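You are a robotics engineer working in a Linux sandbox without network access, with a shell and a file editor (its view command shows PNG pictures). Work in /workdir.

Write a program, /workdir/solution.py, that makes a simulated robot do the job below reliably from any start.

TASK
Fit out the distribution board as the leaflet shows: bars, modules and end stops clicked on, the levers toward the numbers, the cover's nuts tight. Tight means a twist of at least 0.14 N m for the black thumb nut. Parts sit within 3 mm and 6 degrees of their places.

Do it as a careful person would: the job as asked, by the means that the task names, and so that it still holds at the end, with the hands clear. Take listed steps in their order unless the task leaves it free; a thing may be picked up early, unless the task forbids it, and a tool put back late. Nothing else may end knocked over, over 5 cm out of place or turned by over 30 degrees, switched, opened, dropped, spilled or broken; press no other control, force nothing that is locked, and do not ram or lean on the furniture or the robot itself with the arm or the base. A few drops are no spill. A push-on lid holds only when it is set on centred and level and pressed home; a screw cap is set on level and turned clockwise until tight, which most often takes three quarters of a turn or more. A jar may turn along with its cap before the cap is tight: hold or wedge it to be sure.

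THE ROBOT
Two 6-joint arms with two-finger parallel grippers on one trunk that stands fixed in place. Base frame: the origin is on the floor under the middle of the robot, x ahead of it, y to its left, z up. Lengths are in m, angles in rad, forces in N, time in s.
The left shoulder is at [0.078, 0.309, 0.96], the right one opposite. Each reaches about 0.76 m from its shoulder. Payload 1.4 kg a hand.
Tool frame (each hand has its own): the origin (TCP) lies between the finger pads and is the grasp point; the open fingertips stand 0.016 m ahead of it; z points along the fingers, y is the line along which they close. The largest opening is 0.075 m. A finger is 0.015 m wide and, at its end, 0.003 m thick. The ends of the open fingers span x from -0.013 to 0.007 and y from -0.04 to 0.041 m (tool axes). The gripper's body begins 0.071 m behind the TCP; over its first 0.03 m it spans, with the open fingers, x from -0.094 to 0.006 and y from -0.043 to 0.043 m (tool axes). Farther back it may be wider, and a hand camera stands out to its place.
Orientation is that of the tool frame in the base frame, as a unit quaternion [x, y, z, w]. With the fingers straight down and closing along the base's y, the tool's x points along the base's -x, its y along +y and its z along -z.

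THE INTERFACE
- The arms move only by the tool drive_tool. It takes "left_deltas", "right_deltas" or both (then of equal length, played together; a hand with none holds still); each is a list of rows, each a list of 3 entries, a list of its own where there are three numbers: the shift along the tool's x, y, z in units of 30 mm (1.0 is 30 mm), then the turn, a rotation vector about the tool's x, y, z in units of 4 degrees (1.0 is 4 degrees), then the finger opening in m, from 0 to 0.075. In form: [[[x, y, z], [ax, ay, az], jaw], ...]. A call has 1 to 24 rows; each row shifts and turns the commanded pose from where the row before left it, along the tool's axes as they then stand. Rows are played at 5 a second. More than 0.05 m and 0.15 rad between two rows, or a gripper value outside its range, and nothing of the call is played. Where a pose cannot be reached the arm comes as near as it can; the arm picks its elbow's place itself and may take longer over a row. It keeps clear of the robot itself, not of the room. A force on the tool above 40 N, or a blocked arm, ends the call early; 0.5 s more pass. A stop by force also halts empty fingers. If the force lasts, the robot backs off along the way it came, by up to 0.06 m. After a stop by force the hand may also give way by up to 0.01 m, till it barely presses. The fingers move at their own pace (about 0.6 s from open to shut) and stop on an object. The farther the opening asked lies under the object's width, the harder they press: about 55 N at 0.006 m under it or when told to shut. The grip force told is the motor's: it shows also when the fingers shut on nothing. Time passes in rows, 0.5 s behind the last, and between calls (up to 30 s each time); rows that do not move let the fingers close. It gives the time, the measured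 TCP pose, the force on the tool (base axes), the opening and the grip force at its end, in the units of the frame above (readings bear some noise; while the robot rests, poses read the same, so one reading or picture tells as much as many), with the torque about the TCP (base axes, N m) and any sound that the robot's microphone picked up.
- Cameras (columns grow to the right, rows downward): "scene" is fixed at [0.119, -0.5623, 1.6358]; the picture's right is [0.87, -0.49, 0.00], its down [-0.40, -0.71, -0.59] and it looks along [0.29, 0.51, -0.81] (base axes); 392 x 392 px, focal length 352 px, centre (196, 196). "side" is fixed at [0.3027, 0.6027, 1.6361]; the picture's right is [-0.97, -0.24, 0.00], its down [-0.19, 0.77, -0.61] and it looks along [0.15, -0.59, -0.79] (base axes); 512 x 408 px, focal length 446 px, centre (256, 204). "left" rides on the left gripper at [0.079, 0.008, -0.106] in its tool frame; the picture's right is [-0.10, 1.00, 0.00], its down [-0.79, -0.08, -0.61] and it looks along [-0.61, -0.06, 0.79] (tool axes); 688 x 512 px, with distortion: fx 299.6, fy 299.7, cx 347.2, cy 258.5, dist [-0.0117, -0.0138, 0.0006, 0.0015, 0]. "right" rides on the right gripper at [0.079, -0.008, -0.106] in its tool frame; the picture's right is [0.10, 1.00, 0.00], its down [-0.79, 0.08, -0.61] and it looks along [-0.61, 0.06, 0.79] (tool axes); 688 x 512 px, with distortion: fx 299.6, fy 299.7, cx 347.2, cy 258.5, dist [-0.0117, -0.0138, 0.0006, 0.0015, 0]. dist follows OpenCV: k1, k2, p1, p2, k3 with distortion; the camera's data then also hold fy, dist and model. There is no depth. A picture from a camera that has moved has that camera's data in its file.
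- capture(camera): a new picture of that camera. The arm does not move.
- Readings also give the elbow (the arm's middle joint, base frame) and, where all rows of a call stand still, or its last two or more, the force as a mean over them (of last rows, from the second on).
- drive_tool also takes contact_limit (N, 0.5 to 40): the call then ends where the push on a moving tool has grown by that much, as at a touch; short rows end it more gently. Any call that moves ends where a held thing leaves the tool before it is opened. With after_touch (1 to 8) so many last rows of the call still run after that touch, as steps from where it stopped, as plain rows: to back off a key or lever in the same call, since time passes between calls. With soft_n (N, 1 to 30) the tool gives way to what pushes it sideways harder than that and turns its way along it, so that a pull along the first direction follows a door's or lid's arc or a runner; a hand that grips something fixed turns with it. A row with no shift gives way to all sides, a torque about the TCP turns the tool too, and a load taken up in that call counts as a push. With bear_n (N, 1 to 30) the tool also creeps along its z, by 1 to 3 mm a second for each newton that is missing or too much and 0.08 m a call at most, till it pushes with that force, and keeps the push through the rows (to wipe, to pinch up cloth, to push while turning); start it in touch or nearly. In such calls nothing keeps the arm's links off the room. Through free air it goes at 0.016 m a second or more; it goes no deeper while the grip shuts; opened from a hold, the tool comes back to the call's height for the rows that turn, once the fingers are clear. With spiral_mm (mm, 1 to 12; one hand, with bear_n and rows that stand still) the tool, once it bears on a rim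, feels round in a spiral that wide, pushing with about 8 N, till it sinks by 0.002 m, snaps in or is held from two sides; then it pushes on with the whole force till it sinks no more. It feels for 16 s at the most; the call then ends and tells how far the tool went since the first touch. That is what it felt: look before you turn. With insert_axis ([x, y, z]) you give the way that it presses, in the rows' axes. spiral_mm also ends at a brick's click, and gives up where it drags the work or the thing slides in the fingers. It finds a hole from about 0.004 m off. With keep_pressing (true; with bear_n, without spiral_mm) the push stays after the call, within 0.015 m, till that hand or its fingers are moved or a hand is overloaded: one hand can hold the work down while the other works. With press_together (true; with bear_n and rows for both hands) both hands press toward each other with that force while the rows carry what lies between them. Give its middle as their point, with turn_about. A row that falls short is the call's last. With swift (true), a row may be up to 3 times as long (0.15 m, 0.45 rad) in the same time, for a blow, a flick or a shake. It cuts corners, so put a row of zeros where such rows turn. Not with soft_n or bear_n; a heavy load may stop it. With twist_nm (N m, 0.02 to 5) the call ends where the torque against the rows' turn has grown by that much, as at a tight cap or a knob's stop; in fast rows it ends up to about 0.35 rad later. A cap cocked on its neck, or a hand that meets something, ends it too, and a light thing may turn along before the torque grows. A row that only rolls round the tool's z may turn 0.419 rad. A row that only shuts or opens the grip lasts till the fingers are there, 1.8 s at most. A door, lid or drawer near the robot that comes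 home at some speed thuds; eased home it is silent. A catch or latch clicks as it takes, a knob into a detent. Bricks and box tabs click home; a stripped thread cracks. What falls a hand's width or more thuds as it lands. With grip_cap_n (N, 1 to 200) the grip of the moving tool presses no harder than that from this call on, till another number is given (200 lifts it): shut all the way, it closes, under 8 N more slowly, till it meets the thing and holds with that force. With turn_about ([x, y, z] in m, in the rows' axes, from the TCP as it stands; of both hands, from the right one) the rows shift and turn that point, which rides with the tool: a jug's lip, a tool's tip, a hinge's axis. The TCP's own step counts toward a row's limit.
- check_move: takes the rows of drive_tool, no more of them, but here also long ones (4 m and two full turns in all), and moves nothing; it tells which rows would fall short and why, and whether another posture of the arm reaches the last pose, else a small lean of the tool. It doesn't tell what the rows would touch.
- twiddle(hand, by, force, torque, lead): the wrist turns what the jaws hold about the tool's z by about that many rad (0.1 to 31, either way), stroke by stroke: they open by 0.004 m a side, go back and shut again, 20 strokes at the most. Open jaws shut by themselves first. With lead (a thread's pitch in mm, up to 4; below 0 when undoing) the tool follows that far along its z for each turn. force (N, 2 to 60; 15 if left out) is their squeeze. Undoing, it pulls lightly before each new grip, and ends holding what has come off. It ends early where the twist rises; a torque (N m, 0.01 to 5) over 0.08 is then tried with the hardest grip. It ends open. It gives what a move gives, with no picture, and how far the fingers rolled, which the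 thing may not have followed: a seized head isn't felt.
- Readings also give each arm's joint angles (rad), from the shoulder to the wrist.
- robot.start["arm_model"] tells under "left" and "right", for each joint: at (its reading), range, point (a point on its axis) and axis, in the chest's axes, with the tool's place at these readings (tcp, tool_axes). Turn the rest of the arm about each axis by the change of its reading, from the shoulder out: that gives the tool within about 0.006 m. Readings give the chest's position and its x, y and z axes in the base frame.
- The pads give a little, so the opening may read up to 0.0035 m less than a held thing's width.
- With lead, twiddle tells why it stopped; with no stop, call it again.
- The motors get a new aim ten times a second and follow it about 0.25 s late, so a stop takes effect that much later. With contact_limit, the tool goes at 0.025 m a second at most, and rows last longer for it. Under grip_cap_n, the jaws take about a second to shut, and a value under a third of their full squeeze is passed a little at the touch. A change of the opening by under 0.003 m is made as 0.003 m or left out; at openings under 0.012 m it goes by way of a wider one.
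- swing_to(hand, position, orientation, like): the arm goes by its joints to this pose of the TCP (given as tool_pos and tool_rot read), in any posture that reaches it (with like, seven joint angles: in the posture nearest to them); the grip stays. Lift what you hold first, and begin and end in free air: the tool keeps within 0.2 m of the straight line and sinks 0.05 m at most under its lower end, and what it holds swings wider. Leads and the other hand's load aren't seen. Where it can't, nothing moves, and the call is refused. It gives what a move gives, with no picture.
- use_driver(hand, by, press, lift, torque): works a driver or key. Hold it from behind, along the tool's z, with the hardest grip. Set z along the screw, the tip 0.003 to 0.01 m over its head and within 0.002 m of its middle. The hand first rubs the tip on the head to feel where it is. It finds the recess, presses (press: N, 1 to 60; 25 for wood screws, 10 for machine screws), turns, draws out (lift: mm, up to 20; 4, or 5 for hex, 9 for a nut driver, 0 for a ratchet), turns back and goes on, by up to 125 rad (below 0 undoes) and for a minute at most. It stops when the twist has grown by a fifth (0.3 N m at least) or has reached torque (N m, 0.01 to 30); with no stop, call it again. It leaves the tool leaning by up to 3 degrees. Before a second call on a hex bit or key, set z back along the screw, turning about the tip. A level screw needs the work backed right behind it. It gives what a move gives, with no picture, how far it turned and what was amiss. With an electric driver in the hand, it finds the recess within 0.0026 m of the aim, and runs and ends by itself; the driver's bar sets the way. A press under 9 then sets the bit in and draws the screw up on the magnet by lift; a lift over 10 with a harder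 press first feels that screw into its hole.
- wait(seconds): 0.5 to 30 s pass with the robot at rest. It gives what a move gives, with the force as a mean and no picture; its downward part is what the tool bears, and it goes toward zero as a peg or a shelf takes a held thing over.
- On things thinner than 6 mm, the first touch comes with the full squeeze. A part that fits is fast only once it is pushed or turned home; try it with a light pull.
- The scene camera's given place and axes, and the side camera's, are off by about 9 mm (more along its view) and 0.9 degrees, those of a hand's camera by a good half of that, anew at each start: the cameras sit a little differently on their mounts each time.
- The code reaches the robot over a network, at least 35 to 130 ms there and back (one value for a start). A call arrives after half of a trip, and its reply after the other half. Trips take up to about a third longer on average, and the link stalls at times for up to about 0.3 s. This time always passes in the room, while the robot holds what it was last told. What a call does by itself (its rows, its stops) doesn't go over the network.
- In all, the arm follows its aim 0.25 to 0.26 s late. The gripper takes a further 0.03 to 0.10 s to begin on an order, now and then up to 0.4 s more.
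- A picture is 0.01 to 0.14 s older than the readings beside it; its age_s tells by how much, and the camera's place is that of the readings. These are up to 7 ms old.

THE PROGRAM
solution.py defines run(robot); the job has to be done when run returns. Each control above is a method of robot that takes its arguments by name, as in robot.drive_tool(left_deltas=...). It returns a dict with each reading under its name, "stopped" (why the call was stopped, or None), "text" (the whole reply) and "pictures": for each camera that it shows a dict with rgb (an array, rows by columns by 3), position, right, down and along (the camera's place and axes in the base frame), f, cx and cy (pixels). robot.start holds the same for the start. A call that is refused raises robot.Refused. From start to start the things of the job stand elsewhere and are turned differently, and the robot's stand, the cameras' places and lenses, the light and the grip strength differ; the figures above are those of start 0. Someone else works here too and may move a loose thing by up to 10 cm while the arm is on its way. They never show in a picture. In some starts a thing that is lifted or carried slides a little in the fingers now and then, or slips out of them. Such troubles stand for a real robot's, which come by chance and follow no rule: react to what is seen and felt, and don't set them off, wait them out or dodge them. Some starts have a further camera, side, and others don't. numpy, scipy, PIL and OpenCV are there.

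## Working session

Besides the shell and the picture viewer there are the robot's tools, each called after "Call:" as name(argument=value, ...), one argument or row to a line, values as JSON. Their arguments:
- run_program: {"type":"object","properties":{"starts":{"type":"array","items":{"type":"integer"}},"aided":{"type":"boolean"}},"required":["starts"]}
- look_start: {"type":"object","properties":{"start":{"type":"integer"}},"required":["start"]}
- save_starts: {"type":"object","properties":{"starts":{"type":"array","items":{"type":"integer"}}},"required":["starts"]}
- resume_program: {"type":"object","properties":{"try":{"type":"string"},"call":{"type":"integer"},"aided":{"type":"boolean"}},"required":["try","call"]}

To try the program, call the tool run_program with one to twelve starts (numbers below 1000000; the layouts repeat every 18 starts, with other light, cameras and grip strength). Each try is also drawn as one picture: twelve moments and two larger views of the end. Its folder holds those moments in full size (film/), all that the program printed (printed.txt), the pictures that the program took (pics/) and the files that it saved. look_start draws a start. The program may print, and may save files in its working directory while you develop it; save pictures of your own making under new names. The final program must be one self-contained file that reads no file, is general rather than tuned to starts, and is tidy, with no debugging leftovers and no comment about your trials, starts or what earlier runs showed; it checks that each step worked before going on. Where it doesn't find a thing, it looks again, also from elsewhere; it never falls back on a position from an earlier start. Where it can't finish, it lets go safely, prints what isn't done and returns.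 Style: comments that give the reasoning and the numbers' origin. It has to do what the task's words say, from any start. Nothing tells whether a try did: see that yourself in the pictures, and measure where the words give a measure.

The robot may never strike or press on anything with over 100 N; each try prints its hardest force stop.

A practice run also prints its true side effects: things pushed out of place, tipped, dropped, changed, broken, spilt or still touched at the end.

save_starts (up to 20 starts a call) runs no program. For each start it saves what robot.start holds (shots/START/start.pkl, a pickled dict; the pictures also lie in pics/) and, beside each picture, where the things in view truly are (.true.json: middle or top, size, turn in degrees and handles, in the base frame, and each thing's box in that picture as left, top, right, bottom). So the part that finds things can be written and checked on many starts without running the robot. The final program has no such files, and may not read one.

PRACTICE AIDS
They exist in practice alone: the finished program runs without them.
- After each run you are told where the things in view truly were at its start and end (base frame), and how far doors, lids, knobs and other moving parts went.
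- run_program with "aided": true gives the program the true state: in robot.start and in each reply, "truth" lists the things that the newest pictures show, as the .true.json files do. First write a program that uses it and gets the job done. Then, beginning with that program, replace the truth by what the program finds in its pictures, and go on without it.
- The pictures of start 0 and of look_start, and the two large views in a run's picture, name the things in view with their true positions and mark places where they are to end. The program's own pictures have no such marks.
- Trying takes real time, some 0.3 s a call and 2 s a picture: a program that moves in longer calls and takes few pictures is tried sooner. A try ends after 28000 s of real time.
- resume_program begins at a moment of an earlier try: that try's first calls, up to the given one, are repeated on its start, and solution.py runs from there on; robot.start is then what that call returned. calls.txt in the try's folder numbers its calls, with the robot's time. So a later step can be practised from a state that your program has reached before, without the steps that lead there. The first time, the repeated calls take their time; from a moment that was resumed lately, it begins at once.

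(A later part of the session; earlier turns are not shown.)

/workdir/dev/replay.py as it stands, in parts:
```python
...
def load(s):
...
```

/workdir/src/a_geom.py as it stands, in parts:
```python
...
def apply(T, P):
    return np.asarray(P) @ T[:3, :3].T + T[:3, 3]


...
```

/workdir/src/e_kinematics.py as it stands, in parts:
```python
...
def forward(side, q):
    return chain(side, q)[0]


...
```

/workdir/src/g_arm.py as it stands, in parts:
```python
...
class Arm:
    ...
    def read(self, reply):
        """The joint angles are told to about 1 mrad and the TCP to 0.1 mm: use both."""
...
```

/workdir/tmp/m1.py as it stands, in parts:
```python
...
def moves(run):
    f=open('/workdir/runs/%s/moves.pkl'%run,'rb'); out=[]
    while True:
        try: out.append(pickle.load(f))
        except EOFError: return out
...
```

View /workdir/tmp/a.png

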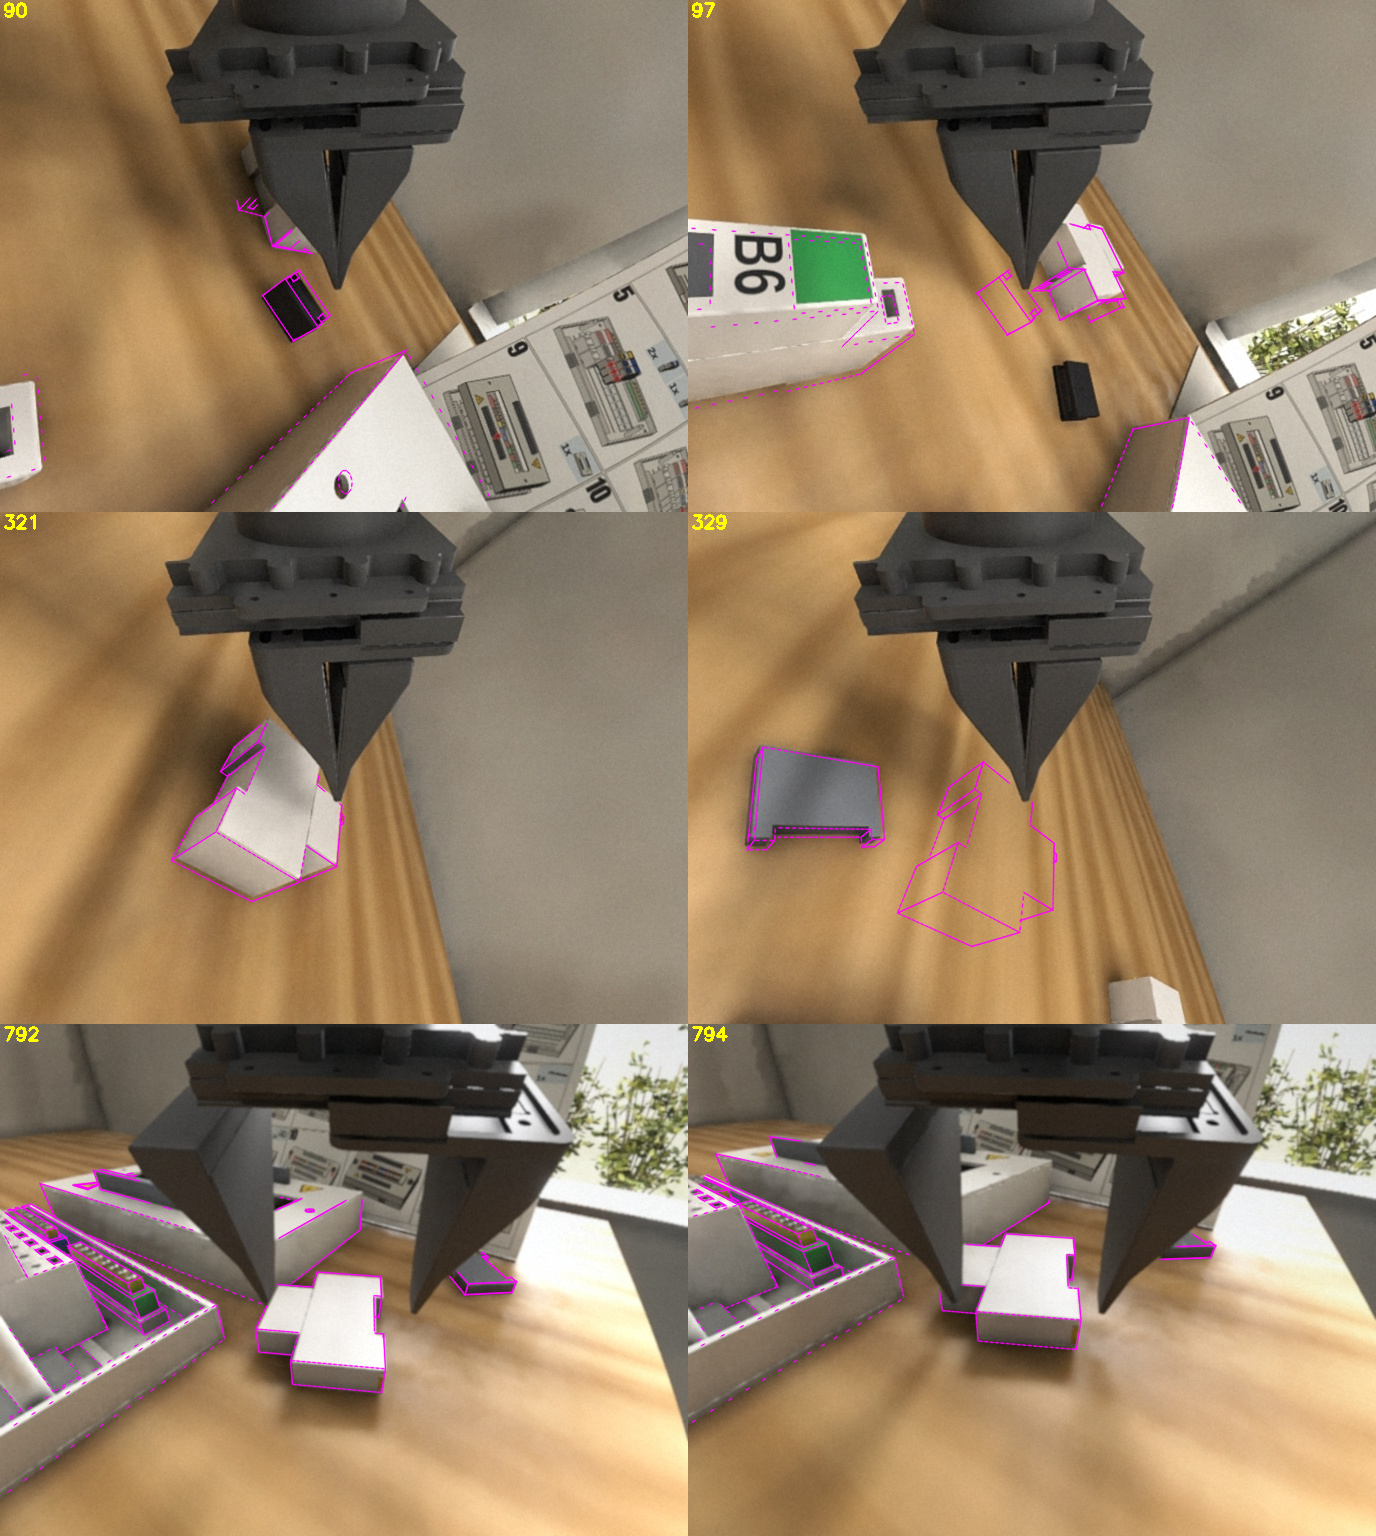

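Call:
save_starts(
  starts=[100,101,102,103,104,105,106,107,108,109],
)

```text
shots/100: start.pkl, pics/000_scene.true.json, pics/000_right.true.json, pics/000_left.true.json, pics/000_side.true.json
shots/101: start.pkl, pics/000_scene.true.json, pics/000_right.true.json, pics/000_left.true.json, pics/000_side.true.json
shots/102: start.pkl, pics/000_scene.true.json, pics/000_right.true.json, pics/000_left.true.json, pics/000_side.true.json
shots/103: start.pkl, pics/000_scene.true.json, pics/000_right.true.json, pics/000_left.true.json, pics/000_side.true.json
shots/104: start.pkl, pics/000_scene.true.json, pics/000_right.true.json, pics/000_left.true.json, pics/000_side.true.json
shots/105: start.pkl, pics/000_scene.true.json, pics/000_right.true.json, pics/000_left.true.json, pics/000_side.true.json
shots/106: start.pkl, pics/000_scene.true.json, pics/000_right.true.json, pics/000_left.true.json, pics/000_side.true.json
shots/107: start.pkl, pics/000_scene.true.json, pics/000_right.true.json, pics/000_left.true.json, pics/000_side.true.json
shots/108: start.pkl, pics/000_scene.true.json, pics/000_right.true.json, pics/000_left.true.json, pics/000_side.true.json
shots/109: start.pkl, pics/000_scene.true.json, pics/000_right.true.json, pics/000_left.true.json, pics/000_side.true.json
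```

```bash
cd /workdir; cat tmp/m1.py; python - <<'E'
exec(open('dev/head.txt').read())
import collections
for run in sorted(glob.glob('runs/047_start*')):
    f=open(run+'/moves.pkl','rb'); M=[]
    while True:
        try: M.append(pickle.load(f))
        except EOFError: break
    log=open(run+'/log.txt').read().split('\n')
    for m in M:
        if m['who'][0]=='drag':
            s=m['side']; a,b=forward(s,m['before']),forward(s,m['after'])
            i=[k for k,l in enumerate(log) if l.startswith('PLAN') and int(l.split('call ')[1].split()[0])<m['n']][-1]
            loc=[l for l in log[i:i+14] if 'locate' in l]
            print(run[-3:],m['n'],log[i][5:32],'rows',len(m['cmds']),'moved',((apply(b,FINGERTIP)-apply(a,FINGERTIP))/MM).round(0),m['force'],loc[1].split('edges')[1][:70] if len(loc)>1 else '')
E
ls runs/047_start107/pics | sed -n '150,260p' | tr '\n' ' '
```

```text
exec(open('/workdir/dev/dv.py').read())
def moves(run):
    f=open('/workdir/runs/%s/moves.pkl'%run,'rb'); out=[]
    while True:
        try: out.append(pickle.load(f))
        except EOFError: return out
if __name__=='__main__':
  M=moves(sys.argv[1]); a,b=int(sys.argv[2]),int(sys.argv[3])
  for m in M:
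    if a<=m['n']<=b:
        c=m['cmds'][-1]; r=lambda v:' '.join('%5.0f'%x for x in v*1e3)
        print(m['n'],'%-8s'%[w for w in m['who'] if w not in('follow','play')][0][:8],'%2d'%len(m['cmds']),'| off0',r(np.clip(c-m['before'],-.999,.999)),'| off1',r(c-m['after']),'| bias',r(m['x'][:6])[6:],'| fr',r(m['x'][6:12])[6:])
267_right.png 269_left.json 269_left.png 271_left.json 271_left.png 279_left.json 279_left.png 281_left.json 281_left.png 285_left.json 285_left.png 288_right.json 288_right.png 291_right.json 291_right.png 295_right.json 295_right.png 298_right.json 298_right.png 301_right.json 301_right.png 310_right.json 310_right.png 313_left.json 313_left.png 315_left.json 315_left.png 319_left.json 319_left.png 325_left.json 325_left.png 326_right.json 326_right.png 328_left.json 328_left.png 329_right.json 329_right.png 331_left.json 331_left.png 332_right.json 332_right.png 334_left.json 334_left.png 335_right.json 335_right.png 337_left.json 337_left.png 338_right.json 338_right.png 340_left.json 340_left.png 341_right.json 341_right.png 345_left.json 345_left.png 346_right.json 346_right.png 348_left.json 348_left.png 349_right.json 349_right.png 351_left.json 351_left.png 352_right.json 352_right.png 354_left.json 354_left.png 355_right.json 355_right.png 357_left.json 357_left.png 358_right.json 358_right.png 360_left.json 360_left.png 361_right.json 361_right.png 365_right.json 365_right.png 368_left.json 368_left.png 369_right.json 369_right.png 371_left.json 371_left.png 372_right.json 372_right.png 374_left.json 374_left.png 375_right.json 375_right.png 377_left.json 377_left.png 378_right.json 378_right.png 380_left.json 380_left.png 381_right.json 381_right.png 383_left.json 383_left.png 384_right.json 384_right.png 388_left.json 388_left.png 389_right.json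 389_right.png 391_left.json 391_left.png 392_right.json 392_right.png Traceback (most recent call last):
  File "<stdin>", line 12, in <module>
IndexError: list index out of range
```

```bash
cd /workdir; cat > tmp/dr.py <<'E'
exec(open('dev/head.txt').read())
for run in sorted(glob.glob('runs/%s_start*'%sys.argv[1])):
    f=open(run+'/moves.pkl','rb'); M=[]
    while True:
        try: M.append(pickle.load(f))
        except EOFError: break
    log=open(run+'/log.txt').read().split('\n')
    for m in M:
        if m['who'][0]=='drag':
            s=m['side']; a,b=forward(s,m['before']),forward(s,m['after'])
            i=[k for k,l in enumerate(log) if l.startswith('PLAN') and 'call ' in l and int(l.split('call ')[1].split()[0])<m['n']][-1]
            loc=[l for l in log[i:i+14] if 'locate' in l]
            print(run[-3:],m['n'],log[i][5:29],'rows',len(m['cmds']),'moved',((apply(b,FINGERTIP)-apply(a,FINGERTIP))/MM).round(0),m['force'],loc[1].split('edges')[1][:70] if len(loc)>1 else '')
E
python tmp/dr.py 047; grep -E '^  (cable entry|main switch)' runs/047_start109/log.txt; python - <<'E'
import cv2,numpy as np
ims=[cv2.imread('/workdir/runs/047_start107/pics/%d_left.png'%n)[::-1,::-1] for n in (285,328,331,334,337,340)]
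cv2.imwrite('/workdir/tmp/a.png',np.vstack([np.hstack(ims[i:i+2]) for i in (0,2,4)]))
E
```

```text
100 620 end stop drR40/0! inf t= rows 24 moved [-108.   30.   -9.] [-2.6  0.6 -1. ]  0.93/135 colours 0.84 shown 1.00 [-3.12  -2.189 -0.963] [-0.022  0.02
101 609 end stop drR30/0! inf t= rows 13 moved [-47. -41.  -2.] [11.5  1.3  2.4]  0.91/110 colours 0.77 shown 0.92 [-1.954 -5.089  0.01 ] [-0.055  0.07
101 610 end stop drR30/0! inf t= rows 14 moved [-47. -46.   1.] [-5.8  1.4  1. ]  0.91/110 colours 0.77 shown 0.92 [-1.954 -5.089  0.01 ] [-0.055  0.07
102 174 cable entry drR35/0! inf rows 12 moved [-54.   3. -19.] [-3.7 -0.1 -4.1]  0.25/111 colours 0.73 shown 1.00 [ 5.489 20.17   0.161] [ 0.005 -0.01
102 212 cable entry drR30/0! inf rows 8 moved [ -5. -18.  -1.] [-7.3  0.5 -0.6]  0.81/132 colours 0.90 shown 1.00 [ 6.854 17.885 -0.248] [-0.025  0.04
103 233 main switch drL55/0! inf rows 15 moved [-100.   -5.  -43.] [ 7.4 -0.3 -0.8]  0.11/183 colours 0.07 shown 0.89 [13.493 -1.486  0.185] [  0.012  -0.
103 234 main switch drL55/0! inf rows 15 moved [-61.   2.  20.] [-0.8 -0.5 -4.9]  0.11/183 colours 0.07 shown 0.89 [13.493 -1.486  0.185] [  0.012  -0.
103 264 main switch drL50/0! inf rows 13 moved [-87.  -3. -42.] [ 8.9  0.8 -0.8]  0.09/163 colours 0.03 shown 0.73 [ 3.641  8.971 -0.052] [  0.007   0.
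103 265 main switch drL50/0! inf rows 14 moved [-55.  -0.  20.] [-0.6 -1.  -0.3]  0.09/163 colours 0.03 shown 0.73 [ 3.641  8.971 -0.052] [  0.007   0.
103 295 main switch drL45/0! inf rows 13 moved [-61.  -2.  -2.] [8.5 0.9 5.3]  0.92/154 colours 0.94 shown 0.78 [-4.943 -5.901 -0.226] [0.004 0.044 
103 296 main switch drL45/0! inf rows 14 moved [-66.  -1.   2.] [ 1.3 -0.4 -1.7]  0.92/154 colours 0.94 shown 0.78 [-4.943 -5.901 -0.226] [0.004 0.044 
103 652 end stop drR35/0! inf t= rows 23 moved [-107.   -0.   -0.] [ 4.4 -1.  -2. ]  0.95/105 colours 0.80 shown 0.85 [ 4.517 -5.06  -0.062] [-0.032  0.04
104 229 leakage breaker drR25/0! rows 23 moved [-107.  -25.   -4.] [ 2.5 -0.6 -1.1]  0.91/221 colours 0.88 shown 0.95 [-2.906  2.907  0.242] [-0.119  0.03
105 234 main switch drL30/0! inf rows 23 moved [-55.  93.  -3.] [-3.  -1.3  0.6]  0.91/188 colours 0.95 shown 0.90 [1.575 0.083 0.635] [ 0.097 -0.066  
105 863 end stop drR40/0! inf t= rows 17 moved [-97.  -0. -11.] [ 5.9 -0.4  2.8]  0.92/139 colours 0.69 shown 1.00 [-8.514 -5.435  0.246] [-0.093  0.01
105 864 end stop drR40/0! inf t= rows 17 moved [-84.  -1.   3.] [ 0.4 -0.2  3. ]  0.92/139 colours 0.69 shown 1.00 [-8.514 -5.435  0.246] [-0.093  0.01
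106 518 end stop drR35/0! inf t= rows 19 moved [-110.   -2.   -2.] [6.9 0.  2.3]  0.89/119 colours 0.78 shown 0.98 [-1.286  7.877 -0.898] [ 0.042 -0.00
106 519 end stop drR35/0! inf t= rows 19 moved [-94.  -1.   2.] [-0.2 -0.3 -3.6]  0.89/119 colours 0.78 shown 0.98 [-1.286  7.877 -0.898] [ 0.042 -0.00
108 544 end stop drL30/0! inf t= rows 15 moved [-62.   1.  -0.] [-5.1  1.   1.6]  0.88/124 colours 0.83 shown 0.86 [ 3.731  2.352 -0.135] [-0.024 -0.06
108 613 end stop drR30/0! inf t= rows 17 moved [-87.  21.  -2.] [ 9.6 -0.8  2.5]  0.98/106 colours 0.81 shown 0.92 [-2.264  1.651  0.5  ] [ 0.013 -0.05
108 614 end stop drR30/0! inf t= rows 17 moved [-82.  22.   3.] [ 1.8 -0.5  2.3]  0.98/106 colours 0.81 shown 0.92 [-2.264  1.651  0.5  ] [ 0.013 -0.05
109 95 cable entry drL45/0! inf rows 19 moved [-56.  74. -24.] [ 1.6 -0.7 -3.7]  0.04/96 colours 0.00 shown 0.98 [-3.827  0.67  -0.026] [ 0.002  0.003
109 104 cable entry drR0/0! inf  rows 12 moved [-26.  38.  -3.] [-1.  -0.9 -3.4]  0.13/121 colours 0.01 shown 0.94 [22.575 -6.91  -0.005] [ 0.001 -0.00
109 133 cable entry drL35/0! inf rows 16 moved [-22.  59. -12.] [-2.2  0.  -1.5]  0.06/124 colours 0.00 shown 0.95 [1.217 1.228 0.005] [ 0.001 -0.001 -
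109 241 cable entry drL35/0! inf rows 12 moved [ -9.  49. -13.] [ 5.2  0.4 -1.9]  0.18/145 colours 0.60 shown 1.00 [-12.191  -9.385  -0.055] [0.025 0.0
109 271 cable entry drL20/0! inf rows 19 moved [-33.  77. -14.] [ 8.7  0.1 -3.5]  0.03/123 colours 0.00 shown 0.92 [-4.821  2.758  0.001] [0.001 0.001 
109 326 main switch drL50/0! inf rows 21 moved [-116.   56.  -38.] [ 7.6 -2.3 -0.8]  0.09/253 colours 0.00 shown 0.99 [ 3.729 -0.71   0.063] [ 0.    -0.00
109 327 main switch drL50/0! inf rows 21 moved [-84.  54.  20.] [-0.8 -0.2 -4.5]  0.09/253 colours 0.00 shown 0.99 [ 3.729 -0.71   0.063] [ 0.    -0.00
109 357 main switch drL50/0! inf rows 21 moved [-117.   52.  -38.] [ 7.9 -2.2 -1.5]  0.10/220 colours 0.00 shown 0.98 [ 6.311 -4.487  0.067] [ 0.001 -0.00
109 358 main switch drL50/0! inf rows 21 moved [-83.  54.  19.] [-0.5  0.  -3.5]  0.10/220 colours 0.00 shown 0.98 [ 6.311 -4.487  0.067] [ 0.001 -0.00
109 387 main switch drL50/0! inf rows 21 moved [-115.   54.  -37.] [ 7.5 -1.1 -0.5]  0.11/232 colours 0.00 shown 0.93 [10.244  1.595 -0.07 ] [-0.009  0.00
109 388 main switch drL50/0! inf rows 21 moved [-84.  54.  22.] [-4.6 -1.4 -0.5]  0.11/232 colours 0.00 shown 0.93 [10.244  1.595 -0.07 ] [-0.009  0.00
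109 418 main switch drL45/0! inf rows 20 moved [-76.  75.  -2.] [ 7.7 -1.5  3.2]  0.89/240 colours 0.96 shown 0.98 [-10.866   9.506   0.246] [ 0.098 -0
109 419 main switch drL45/0! inf rows 21 moved [-79.  78.   3.] [ 2.2  0.7 -2.7]  0.89/240 colours 0.96 shown 0.98 [-10.866   9.506   0.246] [ 0.098 -0
  cable entry [0.712 0.122 0.751] 1.56
  cable entry [ 0.398 -0.213  0.751] 1.45
  main switch [0.755 0.193 0.758] 1.04
  main switch [0.771 0.204 0.758] 1.79
  cable entry [0.693 0.123 0.747] 1.61
  cable entry [ 0.372 -0.213  0.747] 1.54
  main switch [0.771 0.204 0.758] 1.79
  cable entry [0.682 0.133 0.751] 1.63
  main switch [0.772 0.205 0.758] 1.77
  cable entry [0.661 0.156 0.747] 1.63
  main switch [0.77  0.203 0.758] 1.85
  cable entry [0.656 0.175 0.751] 1.59
  main switch [0.765 0.207 0.758] 1.77
  main switch [0.758 0.209 0.758] 1.76
  main switch [0.75  0.214 0.758] 1.85
```

View /workdir/tmp/a.png

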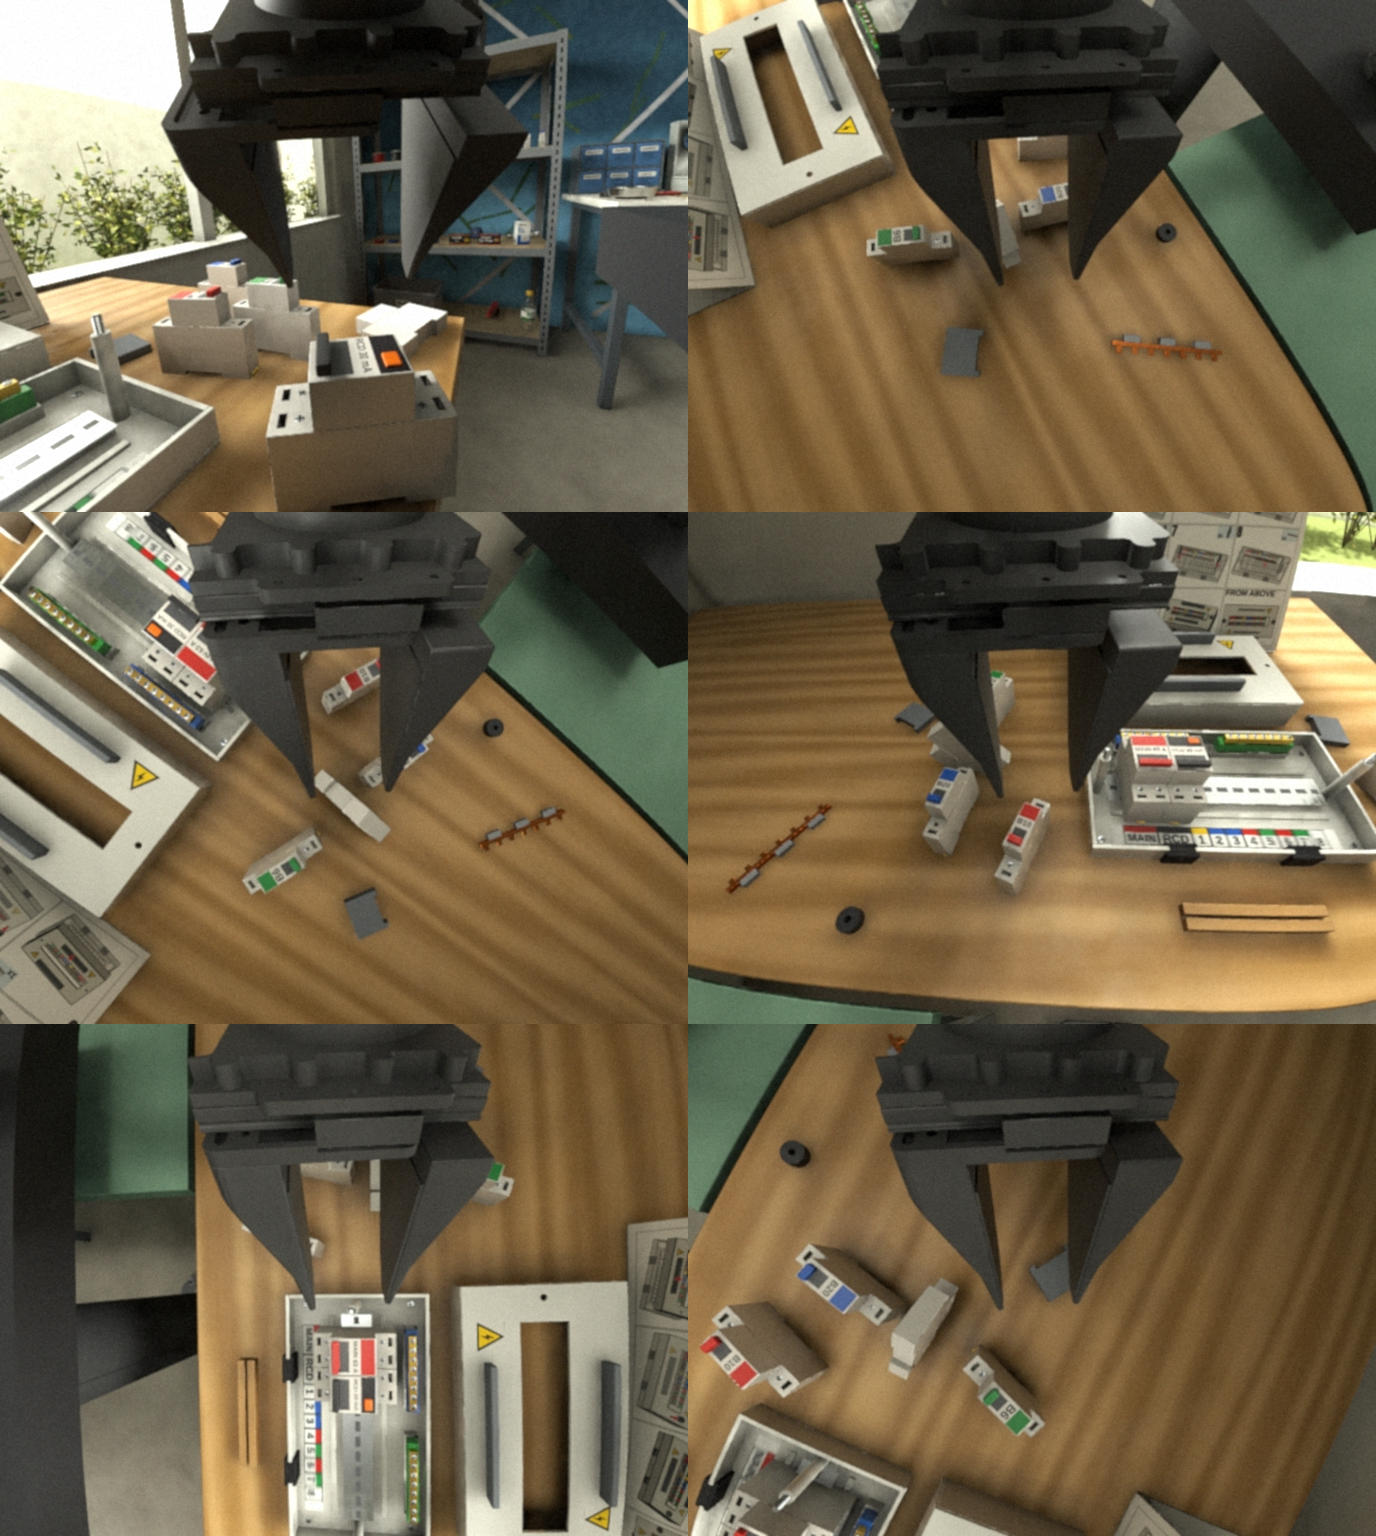

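```bash
cd /workdir; sed -i "s|'rows',len(m\['cmds'\])|'x,y up',a[2,:2].round(2),'rows',len(m['cmds'])|" tmp/dr.py; for r in 047 046 045 044 043 042 041 040; do python tmp/dr.py $r 2>/dev/null | cut -c1-135; done | awk '{k=$1" "$3" "$4" "$5; if(k!=p || 1) print; p=k}' | head -70; ls runs/047_start107 | grep -v state; cat src/c_models.py | sed -n '1,116p'
```

```text
100 620 end stop drR40/0! inf t= x,y up [-0.07 -0.69] rows 24 moved [-108.   30.   -9.] [-2.6  0.6 -1. ]  0.93/135 colours 0.84 shown 1
101 609 end stop drR30/0! inf t= x,y up [-0.02  0.46] rows 13 moved [-47. -41.  -2.] [11.5  1.3  2.4]  0.91/110 colours 0.77 shown 0.92
101 610 end stop drR30/0! inf t= x,y up [-0.02  0.45] rows 14 moved [-47. -46.   1.] [-5.8  1.4  1. ]  0.91/110 colours 0.77 shown 0.92
102 174 cable entry drR35/0! inf x,y up [0.04 0.55] rows 12 moved [-54.   3. -19.] [-3.7 -0.1 -4.1]  0.25/111 colours 0.73 shown 1.00 [
102 212 cable entry drR30/0! inf x,y up [0.05 0.48] rows 8 moved [ -5. -18.  -1.] [-7.3  0.5 -0.6]  0.81/132 colours 0.90 shown 1.00 [ 
103 233 main switch drL55/0! inf x,y up [ 0.01 -0.8 ] rows 15 moved [-100.   -5.  -43.] [ 7.4 -0.3 -0.8]  0.11/183 colours 0.07 shown 0
103 234 main switch drL55/0! inf x,y up [ 0.05 -0.73] rows 15 moved [-61.   2.  20.] [-0.8 -0.5 -4.9]  0.11/183 colours 0.07 shown 0.89
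103 264 main switch drL50/0! inf x,y up [ 0.01 -0.75] rows 13 moved [-87.  -3. -42.] [ 8.9  0.8 -0.8]  0.09/163 colours 0.03 shown 0.73
103 265 main switch drL50/0! inf x,y up [ 0.05 -0.67] rows 14 moved [-55.  -0.  20.] [-0.6 -1.  -0.3]  0.09/163 colours 0.03 shown 0.73
103 295 main switch drL45/0! inf x,y up [ 0.02 -0.67] rows 13 moved [-61.  -2.  -2.] [8.5 0.9 5.3]  0.92/154 colours 0.94 shown 0.78 [-
103 296 main switch drL45/0! inf x,y up [ 0.01 -0.68] rows 14 moved [-66.  -1.   2.] [ 1.3 -0.4 -1.7]  0.92/154 colours 0.94 shown 0.78
103 652 end stop drR35/0! inf t= x,y up [0.03 0.53] rows 23 moved [-107.   -0.   -0.] [ 4.4 -1.  -2. ]  0.95/105 colours 0.80 shown 0.8
104 229 leakage breaker drR25/0! x,y up [-0.   0.4] rows 23 moved [-107.  -25.   -4.] [ 2.5 -0.6 -1.1]  0.91/221 colours 0.88 shown 0.9
105 234 main switch drL30/0! inf x,y up [ 0.04 -0.53] rows 23 moved [-55.  93.  -3.] [-3.  -1.3  0.6]  0.91/188 colours 0.95 shown 0.90
105 863 end stop drR40/0! inf t= x,y up [ 0.01 -0.66] rows 17 moved [-97.  -0. -11.] [ 5.9 -0.4  2.8]  0.92/139 colours 0.69 shown 1.00
105 864 end stop drR40/0! inf t= x,y up [ 0.01 -0.64] rows 17 moved [-84.  -1.   3.] [ 0.4 -0.2  3. ]  0.92/139 colours 0.69 shown 1.00
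106 518 end stop drR35/0! inf t= x,y up [-0.01  0.53] rows 19 moved [-110.   -2.   -2.] [6.9 0.  2.3]  0.89/119 colours 0.78 shown 0.98
106 519 end stop drR35/0! inf t= x,y up [-0.01  0.5 ] rows 19 moved [-94.  -1.   2.] [-0.2 -0.3 -3.6]  0.89/119 colours 0.78 shown 0.98
108 544 end stop drL30/0! inf t= x,y up [-0.05  0.48] rows 15 moved [-62.   1.  -0.] [-5.1  1.   1.6]  0.88/124 colours 0.83 shown 0.86
108 613 end stop drR30/0! inf t= x,y up [-0.04 -0.53] rows 17 moved [-87.  21.  -2.] [ 9.6 -0.8  2.5]  0.98/106 colours 0.81 shown 0.92
108 614 end stop drR30/0! inf t= x,y up [-0.04 -0.51] rows 17 moved [-82.  22.   3.] [ 1.8 -0.5  2.3]  0.98/106 colours 0.81 shown 0.92
109 95 cable entry drL45/0! inf x,y up [ 0.   -0.71] rows 19 moved [-56.  74. -24.] [ 1.6 -0.7 -3.7]  0.04/96 colours 0.00 shown 0.98 [
109 104 cable entry drR0/0! inf  x,y up [-0.    0.02] rows 12 moved [-26.  38.  -3.] [-1.  -0.9 -3.4]  0.13/121 colours 0.01 shown 0.94
109 133 cable entry drL35/0! inf x,y up [ 0.01 -0.55] rows 16 moved [-22.  59. -12.] [-2.2  0.  -1.5]  0.06/124 colours 0.00 shown 0.95
109 241 cable entry drL35/0! inf x,y up [ 0.01 -0.56] rows 12 moved [ -9.  49. -13.] [ 5.2  0.4 -1.9]  0.18/145 colours 0.60 shown 1.00
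109 271 cable entry drL20/0! inf x,y up [ 0.02 -0.32] rows 19 moved [-33.  77. -14.] [ 8.7  0.1 -3.5]  0.03/123 colours 0.00 shown 0.92
109 326 main switch drL50/0! inf x,y up [-0.01 -0.75] rows 21 moved [-116.   56.  -38.] [ 7.6 -2.3 -0.8]  0.09/253 colours 0.00 shown 0
109 327 main switch drL50/0! inf x,y up [-0.04 -0.67] rows 21 moved [-84.  54.  20.] [-0.8 -0.2 -4.5]  0.09/253 colours 0.00 shown 0.99
109 357 main switch drL50/0! inf x,y up [ 0.   -0.75] rows 21 moved [-117.   52.  -38.] [ 7.9 -2.2 -1.5]  0.10/220 colours 0.00 shown 0
109 358 main switch drL50/0! inf x,y up [ 0.   -0.67] rows 21 moved [-83.  54.  19.] [-0.5  0.  -3.5]  0.10/220 colours 0.00 shown 0.98
109 387 main switch drL50/0! inf x,y up [-0.   -0.75] rows 21 moved [-115.   54.  -37.] [ 7.5 -1.1 -0.5]  0.11/232 colours 0.00 shown 0
109 388 main switch drL50/0! inf x,y up [-0.   -0.67] rows 21 moved [-84.  54.  22.] [-4.6 -1.4 -0.5]  0.11/232 colours 0.00 shown 0.93
109 418 main switch drL45/0! inf x,y up [ 0.   -0.69] rows 20 moved [-76.  75.  -2.] [ 7.7 -1.5  3.2]  0.89/240 colours 0.96 shown 0.98
109 419 main switch drL45/0! inf x,y up [ 0.   -0.69] rows 21 moved [-79.  78.   3.] [ 2.2  0.7 -2.7]  0.89/240 colours 0.96 shown 0.98
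rt2 232 leakage breaker drR25/0! x,y up [-0.06  0.45] rows 12 moved [-44.  11.  -5.] [-6.1  0.8  1.3]  0.89/187 colours 0.91 shown 0.94
rt2 602 end stop drL40/0! inf t= x,y up [-0.01 -0.66] rows 15 moved [-47.  43.  -4.] [-3.9 -1.1  0.4]  0.87/136 colours 0.85 shown 0.95
rt5 184 cable entry drR20/0! inf x,y up [0.02 0.38] rows 23 moved [-117.  -26.  -18.] [-5.2  0.3 -1.3]  0.03/125 colours 0.00 shown 0.8
rt6 231 leakage breaker drR35/0! x,y up [-0.06  0.58] rows 13 moved [-66. -18.  -6.] [8.  1.5 3.3]  0.75/246 colours 0.85 shown 0.97 [-
rt6 232 leakage breaker drR35/0! x,y up [-0.06  0.57] rows 13 moved [-60. -18.   2.] [0.2 0.5 1.7]  0.75/246 colours 0.85 shown 0.97 [-
rt9 53 blue bar drL20/0! inf t= x,y up [-0.01 -0.37] rows 15 moved [-63. -17.   0.] [ 4.9  1.3 -0.9]  0.92/111 colours 0.87 shown 0.96 
rt9 53 blue bar drL20/0! inf t= x,y up [-0.01 -0.37] rows 16 moved [-62. -19.   0.] [-3.6  0.3  0.9]  0.89/109 colours 0.86 shown 0.94 
rt9 176 blue bar drL15/0! inf t= x,y up [-0.01 -0.3 ] rows 8 moved [-19.  -7.   1.] [6.9 1.  1.3]  0.61/120 colours 0.78 shown 1.00 [1.
calls.txt
film
film.png
log.txt
looks.pkl
moves.pkl
pics
printed.txt
solution.py


# ---------------------------------------------------------------------------
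# The parts (mm, measured in close pictures). Each is given as it sits in the
# board: x away from the robot, y along the rail, origin under its middle.
# ---------------------------------------------------------------------------
FLOOR, RAIL_TOP, WALL_TOP, POST_TOP = 4.0, 11.5, 26.0, 67.0
FOOT = 6.5  # height at which modules and end stops stand when on the rail
STUD_Y = 133.0
THREAD, PITCH = 6.0, 1.0  # a nut drops onto the thread so far above the cover, and goes down so much with a turn
SEAT_BORDERS = (122, 108, 72, 36, 18, 0, -18, -36, -54, -72, -90, -108, -122)
BANDS = ("red", "black", "yellow", "blue", "blue", "red", "green", "red", "green")


def make_base():
    walls = (FLOOR, WALL_TOP)
    solids = [box((-80, 80), (-146, 146), (0, FLOOR), "plastic"), box((76, 80), (-146, 146), walls, "plastic"),
              box((-80, -76), (-47.5, 47.5), walls, "plastic"), box((-17.5, 17.5), (-122, 122), (FLOOR, RAIL_TOP), "rail")]
    for s in (1, -1):
        solids += [box((-76, 76), (s * 142, s * 146), walls, "plastic"),
                   box((-80, -76), (s * 72.5, s * 146), walls, "plastic"),
                   box((s * 27, s * 33), (-119, 119), (FLOOR, FOOT), "plastic"),
                   box((53, 69), (s * 15, s * 109), (FLOOR, 13), "plastic"),
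                   rod(0, s * STUD_Y, 5.7, (FLOOR, POST_TOP), "plastic"), rod(0, s * STUD_Y, 2.9, (POST_TOP, 79.5), "steel"),
                   rod(61, s * 24, 2.4, (13, 19), "plastic", 8), rod(61, s * 100, 2.4, (13, 19), "plastic", 8)]
    solids += [decal((-52, -44), ys, FLOOR, band) for *ys, band in zip(SEAT_BORDERS[1:], SEAT_BORDERS[2:], BANDS)]
    solids += [decal((-3, 3), (a - 3, b + 3), RAIL_TOP, "slot") for a, b in zip(SEAT_BORDERS, SEAT_BORDERS[1:])]
    return Shape(solids)


def make_module(width, band):
    h = width / 2 - 0.2
    solids = [box((-42.5, 42.5), (-h, h), (5, 46), "plastic"), box((-22.5, 22.5), (-h, h), (46, 70), "plastic"),
              box((-42.5, -18), (-h, h), (0, 5), "plastic"), box((18, 42.5), (-h, h), (0, 5), "plastic")]
    if band:
        solids += [box((-18.7, -12.8), (3 - h, h - 3), (70, 76), band), decal((8, 21.3), (1 - h, h - 1), 70, band),
                   decal((-13, -3), (3 - h, h - 3), 70, "slot")]
        solids += [decal((s * 34.6, s * 38.4), (y - 4.4, y + 4.4), 46, "black")
                   for s in (1, -1) for y in ((0,) if width < 20 else (-9, 9))]
    if band == "black":  # the leakage breaker's test button
        solids.append(box((10.5, 18.5), (-12, -1), (70, 71.5), "orange"))
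    return Shape(solids, 2.5)


def make_bar(colour):
    return Shape([box((-6.05, 6.05), (-44.9, 44.9), (0, 13.8), colour), box((-3.9, 3.9), (-39.9, 39.9), (13.8, 21.7), "brass")], 2.5)


def make_busbar():
    solids = [box((-3, 3), (-62, 62), (7.4, 12.4), "copper")]
    solids += [box((-1, 1), (y - 3, y + 3), (0, 7.4), "copper") for y in range(-54, 55, 18)]
    solids += [box((-3, 3), (y - 8.8, y + 8.8), (12.4, 20.4), "tab") for y in (-40, 0, 40)]
    return Shape(solids, 2.0)


def make_cover():
    top = (40, 43)
    solids = []
    for s in (1, -1):
        solids += [box((s * 23.5, s * 80), (-146, 146), top, "plastic"),
                   box((-23.5, 23.5), (s * 108.5, s * 146), top, "plastic"),
                   box((s * 77, s * 80), (-146, 146), (0, top[0]), "plastic"),
                   box((-77, 77), (s * 143, s * 146), (0, top[0]), "plastic"),
                   box((s * 53.2, s * 59.4), (-70, 70), (top[1], 61), "rib"),
                   rod(0, s * STUD_Y, 3.3, (top[1] - 0.01, top[1] + 0.02), "slot", 10, True)]
        for layer, (paint, half, near, far) in enumerate((("black", 14.5, 39.5, 65.5), ("yellow", 11.5, 42.5, 64))):
            corners = ((far, 95 - half), (far, 95 + half), (near, 95))
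            solids.append(Solid([(s * x, -s * y, top[1] + dz) for x, y in corners for dz in (-0.01, 0.02 + 0.02 * layer)],
                                paint, True))
    return Shape(solids)


BASE, COVER, BUSBAR = make_base(), make_cover(), make_busbar()
STOP = Shape([box((-24, 24), (-5, 5), (5, 40), "grey"), box((-24, -18), (-5, 5), (0, 5), "grey"),
              box((18, 24), (-5, 5), (0, 5), "grey")], 2.0)
ENTRY = Shape([box((-6.85, -2.6), (-15.6, 15.6), (0, 21.1), "black"), box((2.6, 6.85), (-15.6, 15.6), (0, 21.1), "black"),
               box((-2.6, 2.6), (-12, 12), (0, 21.1), "black")], 2.0)
NUT = Shape([rod(0, 0, 11, (4, 13.8), "charcoal", 20), rod(0, 0, 6, (0, 4), "charcoal"),
             rod(0, 0, 3.2, (13.79, 13.82), "hole", 10, True)], 2.0)
REST = Shape([box((s * 1.7, s * 11), (-65, 65), (0, 12), "stand") for s in (1, -1)])
PLATFORM = Shape([box((0, 185), (-600, 600), (700, 865), "unknown")], 8)  # under the arms, in the base frame, with a margin


# A finger in slices: z, its back and front in x, and its thickness (tool frame, from its outline in the hand's camera).
FINGER_SLICES = ((16.5, -5, 6, 2.5), (7, -14.2, 7, 3.6), (-3, -21.4, 6.5, 5.6), (-15, -28, 7.2, 7.8),
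                 (-29, -36.7, 7, 14.2), (-45, -50, 7, 21))


def make_finger(s, paint, pad=0.0):
    rings = [[(x, s * y, z + pad) for x in (back - pad, front + pad) for y in (0.45 - pad, 0.45 + thick + pad)]
             for z, back, front, thick in FINGER_SLICES]
    root = [(x, s * y, z) for x, z in ((9, -72), (9, -43), (-95, -46), (-95, -72)) for y in (-0.5, 26)]
    return Shape([Solid(a + b, paint) for a, b in zip(rings, rings[1:])] + [Solid(root, "unknown")], 2.5)


def make_palm(side):
    """The gripper's body, the wrist and the camera, whose own front is left out so as not to block its view."""
    lens = pose((79, 8 * side, -106), ry(-37.5 * DEG))
    camera = apply(lens, [(x, y, z) for x in (-22, 22) for y in (-23, 23) for z in (-14, -30)])
    return Shape([box((-95, 10), (-47, 47), (-101, -50), "unknown"), rod(-44, 0, 35, (-205, -101), "unknown", 8),
                  Solid(camera, "unknown"), box((-15, 62), (-20, 20), (-140, -122), "unknown")], 7.0)


PAD = 10 * MM * Z  # the middle of the pads at the fingertips
FINGERTIP = 16 * MM * Z
FINGERS = [make_finger(s, "finger") for s in (1, -1)]
FINGER_MASKS = [make_finger(s, "unknown", 0.8) for s in (1, -1)]
PALMS = {side: make_palm(side) for side in (1, -1)}


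def fingers_at(shapes, T, jaw):
    return [Body(shape, T @ pose((0, s * jaw / 2, 0))) for s, shape in zip((1, -1), shapes)]


def hand_at(side, T, jaw):
    return fingers_at(FINGERS, T, jaw) + [Body(PALMS[side], T)]
```

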